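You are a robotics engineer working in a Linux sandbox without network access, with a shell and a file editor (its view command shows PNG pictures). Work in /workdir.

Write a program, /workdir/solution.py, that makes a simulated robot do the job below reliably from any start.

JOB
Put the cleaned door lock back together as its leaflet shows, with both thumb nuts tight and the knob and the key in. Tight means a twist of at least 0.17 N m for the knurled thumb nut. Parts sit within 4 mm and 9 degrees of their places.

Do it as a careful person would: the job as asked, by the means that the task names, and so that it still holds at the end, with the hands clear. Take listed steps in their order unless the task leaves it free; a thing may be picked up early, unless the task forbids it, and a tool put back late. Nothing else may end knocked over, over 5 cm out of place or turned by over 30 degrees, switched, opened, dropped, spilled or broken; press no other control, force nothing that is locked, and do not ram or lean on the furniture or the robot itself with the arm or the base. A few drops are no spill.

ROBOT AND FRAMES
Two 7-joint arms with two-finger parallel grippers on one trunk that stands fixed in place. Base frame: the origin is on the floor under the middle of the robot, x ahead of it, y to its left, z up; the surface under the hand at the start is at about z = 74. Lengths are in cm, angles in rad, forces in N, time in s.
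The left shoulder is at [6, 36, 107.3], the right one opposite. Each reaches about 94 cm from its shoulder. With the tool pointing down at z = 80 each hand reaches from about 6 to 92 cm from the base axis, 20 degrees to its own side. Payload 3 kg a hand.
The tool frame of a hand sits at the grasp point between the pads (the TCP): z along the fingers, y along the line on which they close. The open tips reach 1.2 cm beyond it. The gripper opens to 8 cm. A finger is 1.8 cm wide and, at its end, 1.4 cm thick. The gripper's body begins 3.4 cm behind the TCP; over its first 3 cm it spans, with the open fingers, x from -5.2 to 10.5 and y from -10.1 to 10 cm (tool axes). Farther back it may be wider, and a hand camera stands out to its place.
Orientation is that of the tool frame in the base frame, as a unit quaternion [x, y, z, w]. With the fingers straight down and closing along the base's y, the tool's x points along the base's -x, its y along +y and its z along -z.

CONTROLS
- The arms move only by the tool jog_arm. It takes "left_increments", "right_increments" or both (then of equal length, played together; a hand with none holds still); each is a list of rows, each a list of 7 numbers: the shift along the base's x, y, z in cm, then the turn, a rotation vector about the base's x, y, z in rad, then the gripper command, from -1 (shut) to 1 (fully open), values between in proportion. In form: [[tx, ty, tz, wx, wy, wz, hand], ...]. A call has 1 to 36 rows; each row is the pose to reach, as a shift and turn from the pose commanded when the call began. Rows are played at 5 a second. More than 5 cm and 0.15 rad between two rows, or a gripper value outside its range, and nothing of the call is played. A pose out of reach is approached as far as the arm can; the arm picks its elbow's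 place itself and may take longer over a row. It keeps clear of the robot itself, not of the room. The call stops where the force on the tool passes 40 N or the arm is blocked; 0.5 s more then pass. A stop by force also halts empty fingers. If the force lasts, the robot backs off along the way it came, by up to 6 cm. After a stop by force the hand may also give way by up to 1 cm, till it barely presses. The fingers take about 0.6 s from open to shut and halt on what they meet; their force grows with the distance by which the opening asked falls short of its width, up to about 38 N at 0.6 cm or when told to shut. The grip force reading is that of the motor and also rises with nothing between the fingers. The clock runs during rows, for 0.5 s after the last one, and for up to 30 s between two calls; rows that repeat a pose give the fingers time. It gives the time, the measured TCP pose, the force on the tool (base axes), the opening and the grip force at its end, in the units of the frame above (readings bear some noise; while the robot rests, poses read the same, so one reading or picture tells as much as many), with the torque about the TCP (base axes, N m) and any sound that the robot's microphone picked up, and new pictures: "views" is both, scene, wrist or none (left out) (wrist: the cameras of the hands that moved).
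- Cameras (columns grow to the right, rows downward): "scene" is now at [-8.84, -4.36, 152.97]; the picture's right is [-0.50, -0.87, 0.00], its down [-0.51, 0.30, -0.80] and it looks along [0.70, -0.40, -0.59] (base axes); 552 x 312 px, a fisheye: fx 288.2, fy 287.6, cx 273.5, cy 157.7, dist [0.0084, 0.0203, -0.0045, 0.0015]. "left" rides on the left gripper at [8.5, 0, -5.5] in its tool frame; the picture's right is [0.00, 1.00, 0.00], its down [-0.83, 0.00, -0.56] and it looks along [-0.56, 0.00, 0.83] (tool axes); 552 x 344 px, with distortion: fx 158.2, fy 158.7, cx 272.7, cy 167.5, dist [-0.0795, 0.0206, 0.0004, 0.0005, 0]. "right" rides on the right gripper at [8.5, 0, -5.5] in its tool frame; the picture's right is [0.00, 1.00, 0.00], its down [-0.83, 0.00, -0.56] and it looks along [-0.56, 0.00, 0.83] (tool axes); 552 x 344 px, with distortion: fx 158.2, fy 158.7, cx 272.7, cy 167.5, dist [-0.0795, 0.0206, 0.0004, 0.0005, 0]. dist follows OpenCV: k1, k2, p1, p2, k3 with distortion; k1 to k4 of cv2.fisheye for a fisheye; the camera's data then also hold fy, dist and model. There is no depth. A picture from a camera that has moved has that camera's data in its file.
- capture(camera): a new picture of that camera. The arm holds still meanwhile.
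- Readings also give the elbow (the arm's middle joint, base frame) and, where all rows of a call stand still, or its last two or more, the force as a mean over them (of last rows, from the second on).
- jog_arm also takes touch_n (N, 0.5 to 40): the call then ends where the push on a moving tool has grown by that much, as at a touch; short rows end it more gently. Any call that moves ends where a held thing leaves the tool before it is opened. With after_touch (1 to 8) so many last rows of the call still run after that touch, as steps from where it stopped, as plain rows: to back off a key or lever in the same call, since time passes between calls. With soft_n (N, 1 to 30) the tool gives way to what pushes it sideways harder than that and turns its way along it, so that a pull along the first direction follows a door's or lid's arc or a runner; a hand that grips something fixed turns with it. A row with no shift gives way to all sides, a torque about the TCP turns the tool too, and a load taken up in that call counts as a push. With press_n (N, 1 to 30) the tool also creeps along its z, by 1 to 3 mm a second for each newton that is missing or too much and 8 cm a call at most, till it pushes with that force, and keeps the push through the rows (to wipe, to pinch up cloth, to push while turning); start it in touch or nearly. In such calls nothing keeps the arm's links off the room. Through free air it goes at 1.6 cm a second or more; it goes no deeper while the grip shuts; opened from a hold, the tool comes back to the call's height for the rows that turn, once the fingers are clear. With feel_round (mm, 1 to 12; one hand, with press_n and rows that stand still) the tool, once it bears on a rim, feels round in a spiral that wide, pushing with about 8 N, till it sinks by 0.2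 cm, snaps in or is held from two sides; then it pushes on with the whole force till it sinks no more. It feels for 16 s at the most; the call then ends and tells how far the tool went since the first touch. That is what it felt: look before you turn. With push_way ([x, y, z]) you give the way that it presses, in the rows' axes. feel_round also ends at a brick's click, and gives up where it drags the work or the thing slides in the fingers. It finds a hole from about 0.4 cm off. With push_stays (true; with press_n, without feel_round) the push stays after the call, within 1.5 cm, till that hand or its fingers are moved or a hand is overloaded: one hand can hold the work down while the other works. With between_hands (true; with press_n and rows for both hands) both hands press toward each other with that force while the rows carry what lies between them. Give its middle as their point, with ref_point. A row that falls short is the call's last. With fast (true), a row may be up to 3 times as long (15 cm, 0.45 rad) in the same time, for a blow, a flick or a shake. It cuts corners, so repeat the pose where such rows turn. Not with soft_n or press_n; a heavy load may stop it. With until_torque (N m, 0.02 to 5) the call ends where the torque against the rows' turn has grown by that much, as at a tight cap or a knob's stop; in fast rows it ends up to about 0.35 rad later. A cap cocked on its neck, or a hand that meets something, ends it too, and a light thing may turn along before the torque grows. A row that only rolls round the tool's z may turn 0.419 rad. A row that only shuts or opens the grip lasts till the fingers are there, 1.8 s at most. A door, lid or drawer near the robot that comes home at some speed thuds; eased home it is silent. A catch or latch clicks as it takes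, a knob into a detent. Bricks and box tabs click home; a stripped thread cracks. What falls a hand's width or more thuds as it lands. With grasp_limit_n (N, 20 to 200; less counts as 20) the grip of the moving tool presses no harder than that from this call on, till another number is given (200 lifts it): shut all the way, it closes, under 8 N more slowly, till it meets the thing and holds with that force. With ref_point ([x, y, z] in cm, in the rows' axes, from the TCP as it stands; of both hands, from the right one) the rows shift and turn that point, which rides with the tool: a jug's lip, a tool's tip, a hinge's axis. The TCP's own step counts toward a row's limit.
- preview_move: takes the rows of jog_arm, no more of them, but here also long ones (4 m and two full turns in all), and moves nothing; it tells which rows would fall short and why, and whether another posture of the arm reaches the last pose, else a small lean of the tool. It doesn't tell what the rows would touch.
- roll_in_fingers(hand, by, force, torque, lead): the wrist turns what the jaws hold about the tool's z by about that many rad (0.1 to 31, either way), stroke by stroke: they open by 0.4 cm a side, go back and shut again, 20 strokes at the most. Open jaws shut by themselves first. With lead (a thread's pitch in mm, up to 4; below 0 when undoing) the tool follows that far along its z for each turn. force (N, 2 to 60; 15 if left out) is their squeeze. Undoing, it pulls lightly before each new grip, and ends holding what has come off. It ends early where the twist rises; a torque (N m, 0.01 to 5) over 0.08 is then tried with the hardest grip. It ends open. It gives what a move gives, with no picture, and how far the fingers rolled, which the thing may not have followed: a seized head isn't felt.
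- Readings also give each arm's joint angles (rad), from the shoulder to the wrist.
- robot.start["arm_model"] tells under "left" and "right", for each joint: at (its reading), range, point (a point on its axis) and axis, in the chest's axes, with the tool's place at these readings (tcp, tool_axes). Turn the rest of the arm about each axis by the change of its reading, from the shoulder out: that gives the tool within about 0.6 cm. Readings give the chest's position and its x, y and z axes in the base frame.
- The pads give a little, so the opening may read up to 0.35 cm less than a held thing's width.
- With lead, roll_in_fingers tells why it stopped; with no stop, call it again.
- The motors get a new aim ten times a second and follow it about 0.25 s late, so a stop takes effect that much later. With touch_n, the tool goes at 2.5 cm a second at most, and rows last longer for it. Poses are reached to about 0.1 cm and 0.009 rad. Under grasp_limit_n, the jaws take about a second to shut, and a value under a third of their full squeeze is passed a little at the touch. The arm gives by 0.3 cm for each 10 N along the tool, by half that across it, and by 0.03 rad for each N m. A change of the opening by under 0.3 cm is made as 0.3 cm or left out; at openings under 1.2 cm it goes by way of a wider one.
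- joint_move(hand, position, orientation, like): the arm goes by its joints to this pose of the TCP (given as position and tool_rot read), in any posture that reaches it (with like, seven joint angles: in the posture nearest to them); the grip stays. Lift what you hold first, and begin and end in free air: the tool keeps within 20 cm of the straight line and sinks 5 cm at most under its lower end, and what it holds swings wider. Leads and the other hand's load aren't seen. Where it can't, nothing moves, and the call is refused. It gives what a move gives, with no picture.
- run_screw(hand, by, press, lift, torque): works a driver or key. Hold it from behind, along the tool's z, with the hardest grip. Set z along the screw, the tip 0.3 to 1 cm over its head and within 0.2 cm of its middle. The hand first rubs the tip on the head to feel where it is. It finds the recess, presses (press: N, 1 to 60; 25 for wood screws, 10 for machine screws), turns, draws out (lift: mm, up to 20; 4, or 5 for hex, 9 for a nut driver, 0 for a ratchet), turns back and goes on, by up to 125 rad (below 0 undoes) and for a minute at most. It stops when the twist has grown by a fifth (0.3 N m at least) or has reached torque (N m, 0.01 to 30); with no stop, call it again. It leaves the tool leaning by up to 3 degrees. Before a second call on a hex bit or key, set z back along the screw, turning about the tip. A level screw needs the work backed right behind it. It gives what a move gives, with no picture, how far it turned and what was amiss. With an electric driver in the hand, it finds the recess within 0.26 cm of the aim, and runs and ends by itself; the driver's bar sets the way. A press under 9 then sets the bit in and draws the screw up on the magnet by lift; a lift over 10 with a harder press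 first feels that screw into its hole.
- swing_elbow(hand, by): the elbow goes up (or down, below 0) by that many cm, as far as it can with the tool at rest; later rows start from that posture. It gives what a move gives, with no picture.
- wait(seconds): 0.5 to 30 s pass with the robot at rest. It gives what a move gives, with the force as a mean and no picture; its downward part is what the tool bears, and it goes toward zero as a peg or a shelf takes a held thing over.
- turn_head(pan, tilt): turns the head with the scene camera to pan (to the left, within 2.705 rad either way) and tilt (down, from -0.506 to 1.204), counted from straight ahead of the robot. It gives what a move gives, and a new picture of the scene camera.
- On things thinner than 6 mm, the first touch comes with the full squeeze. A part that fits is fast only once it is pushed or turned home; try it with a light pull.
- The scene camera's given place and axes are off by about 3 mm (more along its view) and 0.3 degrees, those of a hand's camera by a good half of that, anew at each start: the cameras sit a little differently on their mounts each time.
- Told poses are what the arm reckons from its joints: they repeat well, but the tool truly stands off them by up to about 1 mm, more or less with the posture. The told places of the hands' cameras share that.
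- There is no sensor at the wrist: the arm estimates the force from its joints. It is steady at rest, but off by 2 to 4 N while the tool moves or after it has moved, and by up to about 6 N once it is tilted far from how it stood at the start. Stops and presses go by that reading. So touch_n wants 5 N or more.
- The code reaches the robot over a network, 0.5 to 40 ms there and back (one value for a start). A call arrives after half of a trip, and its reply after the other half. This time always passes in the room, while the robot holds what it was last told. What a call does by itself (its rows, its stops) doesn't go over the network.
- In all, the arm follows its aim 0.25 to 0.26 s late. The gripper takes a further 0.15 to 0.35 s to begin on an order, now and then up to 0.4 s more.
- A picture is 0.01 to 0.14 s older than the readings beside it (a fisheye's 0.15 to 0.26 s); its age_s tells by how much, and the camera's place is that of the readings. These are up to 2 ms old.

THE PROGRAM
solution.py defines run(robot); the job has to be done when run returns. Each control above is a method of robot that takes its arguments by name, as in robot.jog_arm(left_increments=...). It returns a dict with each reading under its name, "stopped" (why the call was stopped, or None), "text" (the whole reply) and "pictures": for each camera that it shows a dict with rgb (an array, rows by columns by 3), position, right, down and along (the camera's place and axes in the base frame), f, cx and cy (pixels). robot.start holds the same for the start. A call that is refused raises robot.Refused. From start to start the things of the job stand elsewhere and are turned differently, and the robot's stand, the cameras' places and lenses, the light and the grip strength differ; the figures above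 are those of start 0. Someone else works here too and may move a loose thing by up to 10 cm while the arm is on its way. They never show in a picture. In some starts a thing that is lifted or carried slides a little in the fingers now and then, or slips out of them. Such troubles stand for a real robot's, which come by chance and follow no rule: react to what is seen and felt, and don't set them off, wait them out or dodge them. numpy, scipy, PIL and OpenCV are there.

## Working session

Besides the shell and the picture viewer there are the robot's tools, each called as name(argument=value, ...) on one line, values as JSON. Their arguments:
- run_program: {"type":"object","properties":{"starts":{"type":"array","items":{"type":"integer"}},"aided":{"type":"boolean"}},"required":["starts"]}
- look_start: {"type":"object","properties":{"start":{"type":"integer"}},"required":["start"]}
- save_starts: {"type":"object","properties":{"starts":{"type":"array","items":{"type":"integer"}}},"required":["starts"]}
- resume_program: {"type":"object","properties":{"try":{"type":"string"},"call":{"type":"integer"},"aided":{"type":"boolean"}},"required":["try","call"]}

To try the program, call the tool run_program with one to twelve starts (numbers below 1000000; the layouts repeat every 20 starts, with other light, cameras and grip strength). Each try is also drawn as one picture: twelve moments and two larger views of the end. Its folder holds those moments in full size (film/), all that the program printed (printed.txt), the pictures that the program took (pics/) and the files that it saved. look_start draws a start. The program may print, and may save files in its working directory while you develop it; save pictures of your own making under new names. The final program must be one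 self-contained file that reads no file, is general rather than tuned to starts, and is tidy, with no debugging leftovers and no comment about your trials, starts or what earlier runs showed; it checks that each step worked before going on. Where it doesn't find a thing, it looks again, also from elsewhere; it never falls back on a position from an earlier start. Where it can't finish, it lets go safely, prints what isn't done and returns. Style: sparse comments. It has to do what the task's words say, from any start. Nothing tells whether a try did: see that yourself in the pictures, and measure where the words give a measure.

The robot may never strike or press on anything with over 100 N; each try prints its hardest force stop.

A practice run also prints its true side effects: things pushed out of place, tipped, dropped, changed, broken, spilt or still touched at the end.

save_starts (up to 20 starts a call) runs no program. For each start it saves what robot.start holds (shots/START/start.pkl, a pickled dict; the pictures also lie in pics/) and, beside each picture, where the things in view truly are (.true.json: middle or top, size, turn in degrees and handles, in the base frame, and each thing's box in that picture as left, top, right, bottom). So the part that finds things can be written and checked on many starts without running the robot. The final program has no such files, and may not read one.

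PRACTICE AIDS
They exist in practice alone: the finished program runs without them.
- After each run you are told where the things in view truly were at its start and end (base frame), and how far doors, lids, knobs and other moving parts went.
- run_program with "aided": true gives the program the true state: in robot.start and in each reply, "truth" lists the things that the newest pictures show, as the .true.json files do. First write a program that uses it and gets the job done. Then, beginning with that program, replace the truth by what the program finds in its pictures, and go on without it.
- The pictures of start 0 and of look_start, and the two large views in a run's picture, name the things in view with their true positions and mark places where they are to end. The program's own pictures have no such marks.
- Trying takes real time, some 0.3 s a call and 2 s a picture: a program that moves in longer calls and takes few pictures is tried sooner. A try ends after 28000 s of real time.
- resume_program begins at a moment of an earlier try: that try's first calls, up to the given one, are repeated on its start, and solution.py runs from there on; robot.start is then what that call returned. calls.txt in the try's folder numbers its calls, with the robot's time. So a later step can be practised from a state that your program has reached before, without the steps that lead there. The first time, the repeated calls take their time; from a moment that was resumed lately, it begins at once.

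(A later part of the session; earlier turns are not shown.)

```bash
cd /workdir && wc -l src/*.py && ls
```

```text
  287 src/a_geometry.py
   61 src/b_shapes.py
  210 src/c_vision.py
   54 src/c_w_search.py
  177 src/d_arm.py
  143 src/e_parts.py
  219 src/f_scene.py
  188 src/f_t_planner.py
  165 src/g_worker.py
  376 src/h_fitter.py
 1880 total
dev
pics
runs
shots
solution.py
src
src_015
start0
tmp
```

```bash
cd /workdir && cat src/h_fitter.py
```

```text
# Doubts about a held part, in the tool's axes.
IN_FINGERS = np.array([0.03, 0.01, 0.003, 0.002, 0.004, 0.002])
ROUND_IN_FINGERS = {COVER: np.array([0.03, 0.01, 0.003, 0.004, 0.004, 0.015]),
                    KEY: np.array([0.03, 0.01, 0.003, 0.01, 0.004, 0.02]),
                    KNOB_STEM: np.array([0.02, 0.02, 0.03, 0.015, 0.01, 0.03])}
SLIDING = np.array([0.03, 0.01, 0.2, 0.003, 0.1, 0.003])
ALONG_TABLE = np.array([0.1, 0.1, 1e-5, 1e-5, 1e-5, 0.01])
PADS = 0.35 * Z

# Where to try a part that doesn't go in: how far ahead and aside of the hand's camera, and how many degrees turned.
TRIES = [(0, 0, 0), (0.1, 0, 0), (-0.1, 0, 0), (0, 0.09, 0), (0, -0.09, 0), (0.2, 0, 0), (-0.2, 0, 0)]
BOLT_TRIES = [(0, 0, 0), (0, 0.1, 0), (0, -0.1, 0), (0.15, 0, 0), (-0.15, 0, 0), (0, 0.2, 0), (0, -0.2, 0)]
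FELT_TRIES = [(0, 0, 0), (0, 0, 0), (0, 0, 1.2), (0, 0, -1.2)]
FELT_IN = (COVER, NUT, KEY, KNOB)
THREAD = 1.0


def plumb(tool):
    """The tool's axes, in its own frame, pitched so that z points down."""
    return turn(Y * np.arctan2(-tool[2, 0], -tool[2, 2]))


class Fitter(Worker):
    """Picks the parts up and puts them in. gripped is the held part's pose in the tool frame, in_hand the same as last seen."""

    def __init__(self, robot):
        super().__init__(robot)
        self.planner = Planner(self.scene, self.right, self.left)
        self.gripped = self.lifted = None

    def grip(self, move):
        self.use(move.arm)
        arm, part, grip = move.arm, move.part, move.grip
        self.travel(move.pose @ grip.tool @ frame(-2.2 * Z), move.opening)
        play = ALONG_TABLE / (10 if part.shape is SPRING else 1)
        pose, support = fit(part.shape, move.pose, [arm.look()], play, others=self.scene.blockers(part))
        part.sure = False
        if support < 0.15 or part.apart(pose, move.pose) > 0.5:
            raise Trouble(f"the {part.name} isn't where it was")
        tool = pose @ grip.tool
        arm.settle(tool @ frame(-2.2 * Z), 0.08)
        bias = np.clip((arm.aim - arm.pose)[:3, 3], -0.15, 0.15) * [1, 1, 0]
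        way = [shifted(tool @ frame(-back * Z), bias) for back in (1.8, 1.5, 1.2, 0.95, 0.75, 0.55, 0.4, 0.25, 0.12, 0)]
        arm.follow(way, touch_n=7)
        if np.abs((inv(tool) @ arm.pose)[:3, 3]).max() > 0.35:
            raise Trouble(f"the fingers didn't get down to the {part.name}")
        arm.set_opening(0)
        if not -0.45 < arm.width - grip.width < 0.3 or arm.width < 0.2:
            raise Trouble(f"the grip on the {part.name} failed")
        self.gripped = self.in_hand = frame((inv(arm.pose) @ tool)[:3, 3] * [1, 0, 1]) @ inv(grip.holding)

    def step(self, tool, step, force=7):
        """Goes straight to a pose or to a touch on the way, with the part still in the fingers; tells whether it touched."""
        stop = self.arm.move(tool, step, touch_n=force)
        if self.arm.width < 0.2 or "left the tool" in (stop or ""):
            raise Trouble(f"the {self.held.name} slipped out")
        return bool(stop)

    def lift(self, part):
        self.held = part
        sunk = -self.scene.heights(part).gap(apply(part.pose, part.shape.skin), 0.3)
        if self.step(shifted(self.arm.aim, Z * max(1.6, sunk + 0.3)), 0.3, 15):
            raise Trouble(f"the {part.name} is caught")
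        self.lifted = self.arm.aim
        self.check_hold()

    def in_fingers(self, view, shape, guess, play=None, reaches=(3, 2, 1.5, 1.5)):
        """Fits the held part, or a piece of it, in a view; returns its pose in the tool frame and the support for that."""
        tool = view.tool
        play = ROUND_IN_FINGERS.get(shape, IN_FINGERS) if play is None else play
        whole = [] if shape is self.held.shape else [(self.held.shape, tool @ guess)]
        pose, support = fit(shape, tool @ guess, [view], play, tool[:3, :3] @ plumb(tool), whole, reaches, apply(inv(guess), PADS))
        return inv(tool) @ pose, support

    def turned(self, degrees):
        return twisted(self.gripped, np.r_[0, 0, 0, rad(degrees)], PADS)

    def check_hold(self, over_lock=False):
        """Finds the held part in a new picture, which it returns. Against the dark lock, thin parts are hard to make out."""
        part, shape, view = self.held, self.held.shape, self.arm.look()
        if shape is KNOB and not over_lock:
            self.square_up(view)
        yaws = (0, 2, -2, 4, -4) if shape is COVER else (0,)
        self.in_hand, support = max((self.in_fingers(view, shape, self.turned(Z * yaw)) for yaw in yaws), key=SCORE)
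        slides = [shifted(self.gripped, down * plumb(view.tool)[:, 2]) for down in (0, 0.5)]
        slides += [self.turned(Y * pitch) for pitch in (10, -10, 22, -22)]
        slid, better = max((self.in_fingers(view, shape, slide, SLIDING, (6, 4, 3, 2, 1.5, 1.5)) for slide in slides), key=SCORE)
        margin = 0.22 if shape is SPRING or part.tall and over_lock else 0.12
        if better > max(support, 0.23) + margin and part.apart(slid, self.gripped) > 0.35:
            pivot = np.linalg.norm(twist_between(self.gripped, slid)[3:])
            self.gripped = self.in_hand = slid
            if pivot > rad(16) or shape in (NUT, SPRING):
                raise Trouble(f"the {part.name} has slid in the fingers")
        elif max(support, better) < 0.18:
            raise Trouble(f"the {part.name} is not in the fingers as it was taken")
        return view

    def square_up(self, view):
        """Finds the lean and heading of the held knob's spindle, as its ball may turn in the fingers."""
        guesses = [self.turned((roll, pitch, 0)) @ frame(axes=turn(Z * rad(spin)))
                   for roll in (0, 3, -3, 6, -6, 9, -9) for pitch in (0, 6, -6, 12, -12) for spin in (0, 22, -22, 45)]
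        fits = [self.in_fingers(view, KNOB_STEM, guess, reaches=(2.5, 1.5, 1.5)) for guess in guesses]
        pose, support = max(fits, key=lambda found: found[1] - 0.1 * self.held.apart(found[0], self.gripped))
        if support > max(0.5, fits[0][1] + 0.14):
            self.gripped = pose

    def check_case(self, view):
        """Follows the case in a view past the held part."""
        scene, part = self.scene, self.held
        others = scene.things(part)[1:] + [(part.shape, view.tool @ self.in_hand)]
        lock, support = fit(CASE, scene.lock, [view], ALONG_TABLE / 5, others=others, reaches=(2.5, 1.5, 1.5))
        if support < 0.3 and part.shape is not COVER:
            lock, support = fit(CASE, scene.lock, [view], LEVEL, others=others, reaches=(8, 5, 3, 2, 1.5))
        if support > 0.25:
            scene.move_lock(lock)
        elif part.shape is not COVER:
            self.case_lost = True
            raise Trouble("the case isn't where it was")

    def target(self, part):
        """A part's place, suited to how its neighbours lie."""
        scene = self.scene
        place, follower = scene.place(part), scene.named("follower")
        if part.shape is KNOB:
            return place @ frame(axes=turn(Z * twist_between(place, follower.nearest(follower.pose, place))[5] / 2))
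        return place

    def insert(self, part, in_lock):
        """Sets the held part in at its place in the lock or in its holder."""
        arm, shape = self.arm, part.shape
        depth = 0.35 + (part.entry - part.place[2, 3] if in_lock else HOLDERS.high[2] - part.stand[2, 3])
        seat, leeway = {NUT: (0.37, 0.85), SPRING: (-0.12, 0.42)}.get(shape, (-0.12, 0.9 if part.tall else 0.35))

        def tool_at(height, ahead=0, aside=0, yaw=0, along=0):
            place = self.target(part) if in_lock else part.stand
            tool = place @ frame((along, 0, height), turn(Z * rad(yaw))) @ inv(self.in_hand)
            return shifted(tool, unit(np.cross(tool[:3, 1], -Z)) * ahead + tool[:3, 1] * aside)

        def aim():
            view = self.check_hold(over_lock=True)
            if in_lock:
                self.check_case(view)

        tries = FELT_TRIES if shape in FELT_IN else BOLT_TRIES if shape in (DEAD_BOLT, LATCH) else TRIES
        short = -0.45 * (shape is SPRING)
        for attempt, offset in enumerate(tries):
            if attempt and part.tall:
                self.travel(self.lifted)
                self.check_hold()
            if not attempt or part.tall:
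                self.travel(tool_at(max(depth + 0.7, 3.2), along=short))
                aim()
                self.step(tool_at(depth, along=short), 0.3)
            aim()
            arm.settle(tool_at(depth, *offset, along=short))
            above = arm.aim
            if shape is SPRING:
                # With one end brought against the case's wall, the other is clear of the latch.
                arm.follow([shifted(above, self.scene.lock[:3, 0] * (along - short)) for along in (-0.2, 0, 0.15, 0.28, 0.28, 0.15, 0.07)])
            if self.lower(part, tool_at(seat)[2, 3], leeway - seat):
                return
            if shape is SPRING:
                self.step(shifted(arm.aim, 2.5 * Z), 0.4, 20)
                break
            self.step(shifted(arm.aim, Z * (above - arm.aim)[2, 3]), 0.4, 20)
        raise Trouble(f"the {part.name} doesn't go in")

    def lower(self, part, floor, leeway):
        """Lowers the tool toward a height, feeling for the way past edges; tells whether it came within leeway of it."""
        arm = self.arm
        for _ in range(4):
            self.step(shifted(arm.aim, Z * (floor - arm.aim[2, 3])), 0.09, 9)
            if arm.pose[2, 3] < floor + leeway:
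                if part.shape is COVER:
                    self.rock(floor - 0.2)
                return True
            if part.shape is KNOB and self.turn_in() or part.shape in FELT_IN and self.feel_in():
                continue
            break
        return False

    def feel_in(self):
        """Rubs the held part round on what it bears on; tells whether it sank."""
        arm, level = self.arm, self.arm.pose[2, 3]
        arm.follow([arm.aim] * 2, press_n=8, feel_round=6, push_way=[0, 0, -1])
        arm.commanded = arm.told
        return arm.pose[2, 3] < level - 0.15

    def turn_in(self):
        """If the knob's spindle stands on the follower, turns it to and fro till it sinks; tells whether it did."""
        arm, heights = self.arm, self.scene.heights(self.held)
        start, tip = arm.aim, (arm.pose @ self.in_hand)[:3, 3]
        if not 1.3 < tip[2] < 2.9 or np.linalg.norm((tip - self.scene.place(self.held)[:3, 3])[:2]) > 1:
            return False
        for by in (0, 12, -12, -24, 24, 36, -36, -46, 46, 0):
            tool = twisted(start, np.r_[-0.3 * Z, Z * rad(by)], tip)
            if heights.room(tool, arm.width, 0.1) > 0:
                arm.move(tool)
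                if arm.pose[2, 3] < start[2, 3] - 0.15:
                    return True
        return False

    def rock(self, floor):
        """Presses the cover down and turns it a little each way, so that no corner stays on the rim."""
        arm = self.arm
        pressed, middle = shifted(arm.aim, Z * (floor - arm.aim[2, 3])), self.scene.lock[:3, 3]
        phases = np.linspace(0, 2 * np.pi, 17)
        twists = np.c_[0.12 * np.sin(2 * phases), 0.12 * np.sin(3 * phases), np.outer(rad(1.5) * np.sin(phases), [0, 0, 0, 1])]
        arm.follow([twisted(pressed, twist, middle) for twist in twists])

    def set_down(self, goal):
        tool = goal @ inv(self.in_hand)
        self.travel(shifted(tool, 1.2 * Z))
        self.step(tool, 0.1, 6)

    def let_go(self, part, slack):
        arm = self.arm
        part.pose, self.held = arm.pose @ self.in_hand, None
        arm.set_opening(max(1.5, arm.width + 0.1 + 2 * slack))
        arm.move(arm.aim @ frame(-2.5 * Z), step=0.5, rest=0)

    def tighten(self):
        """Runs the nut between the fingers down its stud and turns it tight; tells whether it holds."""
        self.held = None
        for _ in range(7):
            stop = self.arm.roll(by=30, torque=0.15, lead=THREAD)
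            if stop and "torque" not in stop:
                return False
            if stop and self.bear_down():
                return True
        return False

    def bear_down(self, stroke=2.0, steps=14):
        """Turns the nut on with the fingertips pressed on its top, which twists it harder than the jaws can.

        Tells whether it resisted, from the mean of many readings, since a single one is too noisy.
        """
        arm, round_it = self.arm, self.arm.aim
        above = round_it @ frame(-1.7 * Z, turn(Z * min(0, arm.limits[6, 1] - 0.2 - stroke - arm.joints[6])))
        arm.move(round_it @ frame(-1.7 * Z), 0.5, rest=0)
        arm.move(above, rest=0)
        opening, twists = arm.opening, [0.0]
        arm.set_opening(1.5)
        if arm.move(above @ frame(1.3 * Z), 0.1, touch_n=6):
            arm.move(arm.aim @ frame(0.95 * Z), 0.25)
            for _ in range(steps):
                if arm.move(arm.aim @ frame(axes=turn(Z * stroke / steps * 0.97)), rest=0):
                    break
                twists.append(arm.torque[2])
        arm.move(shifted(arm.aim, Z * (above - arm.aim)[2, 3]), 0.5)
        arm.set_opening(opening)
        if np.mean(twists[-10:]) > 0.07:
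            return True
        arm.move(shifted(arm.aim, (round_it - arm.aim)[:3, 3]), 0.3, touch_n=8)
        return False

    def verify(self, part):
        """Looks whether the part sits in its place, and how the others do."""
        scene = self.scene
        views = self.look_round(apply(scene.place(part), part.shape.centre), apply(scene.lock, CASE.corners), [])
        yaws = rad(np.arange(0, -41, -5) if part.shape is NUT else [0])
        self.case_lost = scene.track_lock(views, [twisted(scene.lock, np.r_[0, 0, 0, Z * yaw], part.centre) for yaw in yaws]) < 0.3
        for other in scene.parts:
            if other.fitted and (other.tall or not scene.named("cover").fitted):
                pose, support, seated = scene.seating(other, views)
                other.pose, other.fitted = pose if seated else other.pose, seated or not other.tall
        pose, support, seated = scene.seating(part, views)
        part.pose = pose if support > 0.25 else part.pose
        return seated

    def carry_out(self, move):
        part = move.part
        on_stud = part.shape is NUT and np.abs((move.pose - self.scene.place(part))[:3, 3] / [0.4, 0.4, 0.9]).max() < 1
        self.grip(move)
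        part.astray = move.goal is None
        if not on_stud:
            self.lift(part)
        if move.goal is None:
            if not on_stud:
                self.insert(part, True)
            fast = part.shape is not NUT or self.tighten()
            self.let_go(part, 0.22 + 0.6 * (part.entry > 2.3))
            part.fitted = self.verify(part) and fast
        elif move.goal is part.stand:
            self.insert(part, False)
            self.let_go(part, 0.8)
        else:
            self.set_down(move.goal)
            self.let_go(part, 0.5)

    def put_back(self, part):
        part.pose = self.arm.pose @ self.in_hand
        if part.tall and part.pose[2, 2] > 0.5:
            try:
                self.insert(part, False)
                return self.let_go(part, 0.8)
            except Trouble as trouble:
                print(trouble)
        if self.arm.width > 0.2:
            self.set_down(self.planner.putting_down(part, self.in_hand, self.arm))
            self.let_go(part, 0.6)

    def recover(self):
        """Lays down what the hand still holds, and gets the hand clear."""
        arm, part = self.arm, self.held
        for _ in range(2):
            if self.held is not None:
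                arm.set_opening(0)
            if self.held is not None and arm.width > 0.2:
                try:
                    self.put_back(part)
                except Trouble as trouble:
                    print(trouble)
        if self.held is not None:
            pose = arm.pose @ self.in_hand
            if arm.width > 0.2:
                arm.move(shifted(arm.aim, -Z * (pose[2, 3] + 2)), 0.3, touch_n=6)
            part.pose, part.astray, self.held = shifted(pose, -Z * pose[2, 3]), True, None
        if arm.aim[2, 3] < TALLEST or arm.opening == 0:
            arm.set_opening(max(arm.opening, arm.width + 0.6 * (arm.width > 0.2)))
            arm.move(arm.aim @ frame(-2.5 * Z), step=0.5)

    def advance(self, part):
        """Does the next thing that brings a part nearer to its place."""
        if not self.right.calibrated:
            self.begin()
        if self.case_lost:
            self.survey()
        for other in self.scene.loose:
            if not other.sure and (other.astray or other is part):
                self.find(other)
        if part.astray and part.shape is not NUT and self.scene.sits(part, part.pose):
            part.fitted = True
            return
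        move = self.planner.next_move(part)
        if not move.part.sure:
            return self.find(move.part)
        try:
            self.carry_out(move)
        except Trouble:
            self.planner.distrust(move)
            raise

    def install(self, part):
        for _ in range(14):
            try:
                self.advance(part)
            except (Trouble, ValueError) as trouble:
                print(trouble)
                part.sure = False
                self.recover()
            if part.fitted:
                return
        raise Trouble(f"giving up on the {part.name}")

    def withdraw(self):
        for _ in range(2):
            try:
                return self.park(self.arm)
            except Trouble as trouble:
                print(trouble)


def run(robot):
    fitter = Fitter(robot)
    scene = fitter.scene
    try:
        for _ in range(len(scene.parts) + 2):
            if scene.loose:
                fitter.install(scene.loose[0])
    except Trouble as trouble:
        print(trouble)
    fitter.withdraw()
    print(f"Not done: {', '.join(part.name for part in scene.loose)}." if scene.loose else "The lock is together.")
```

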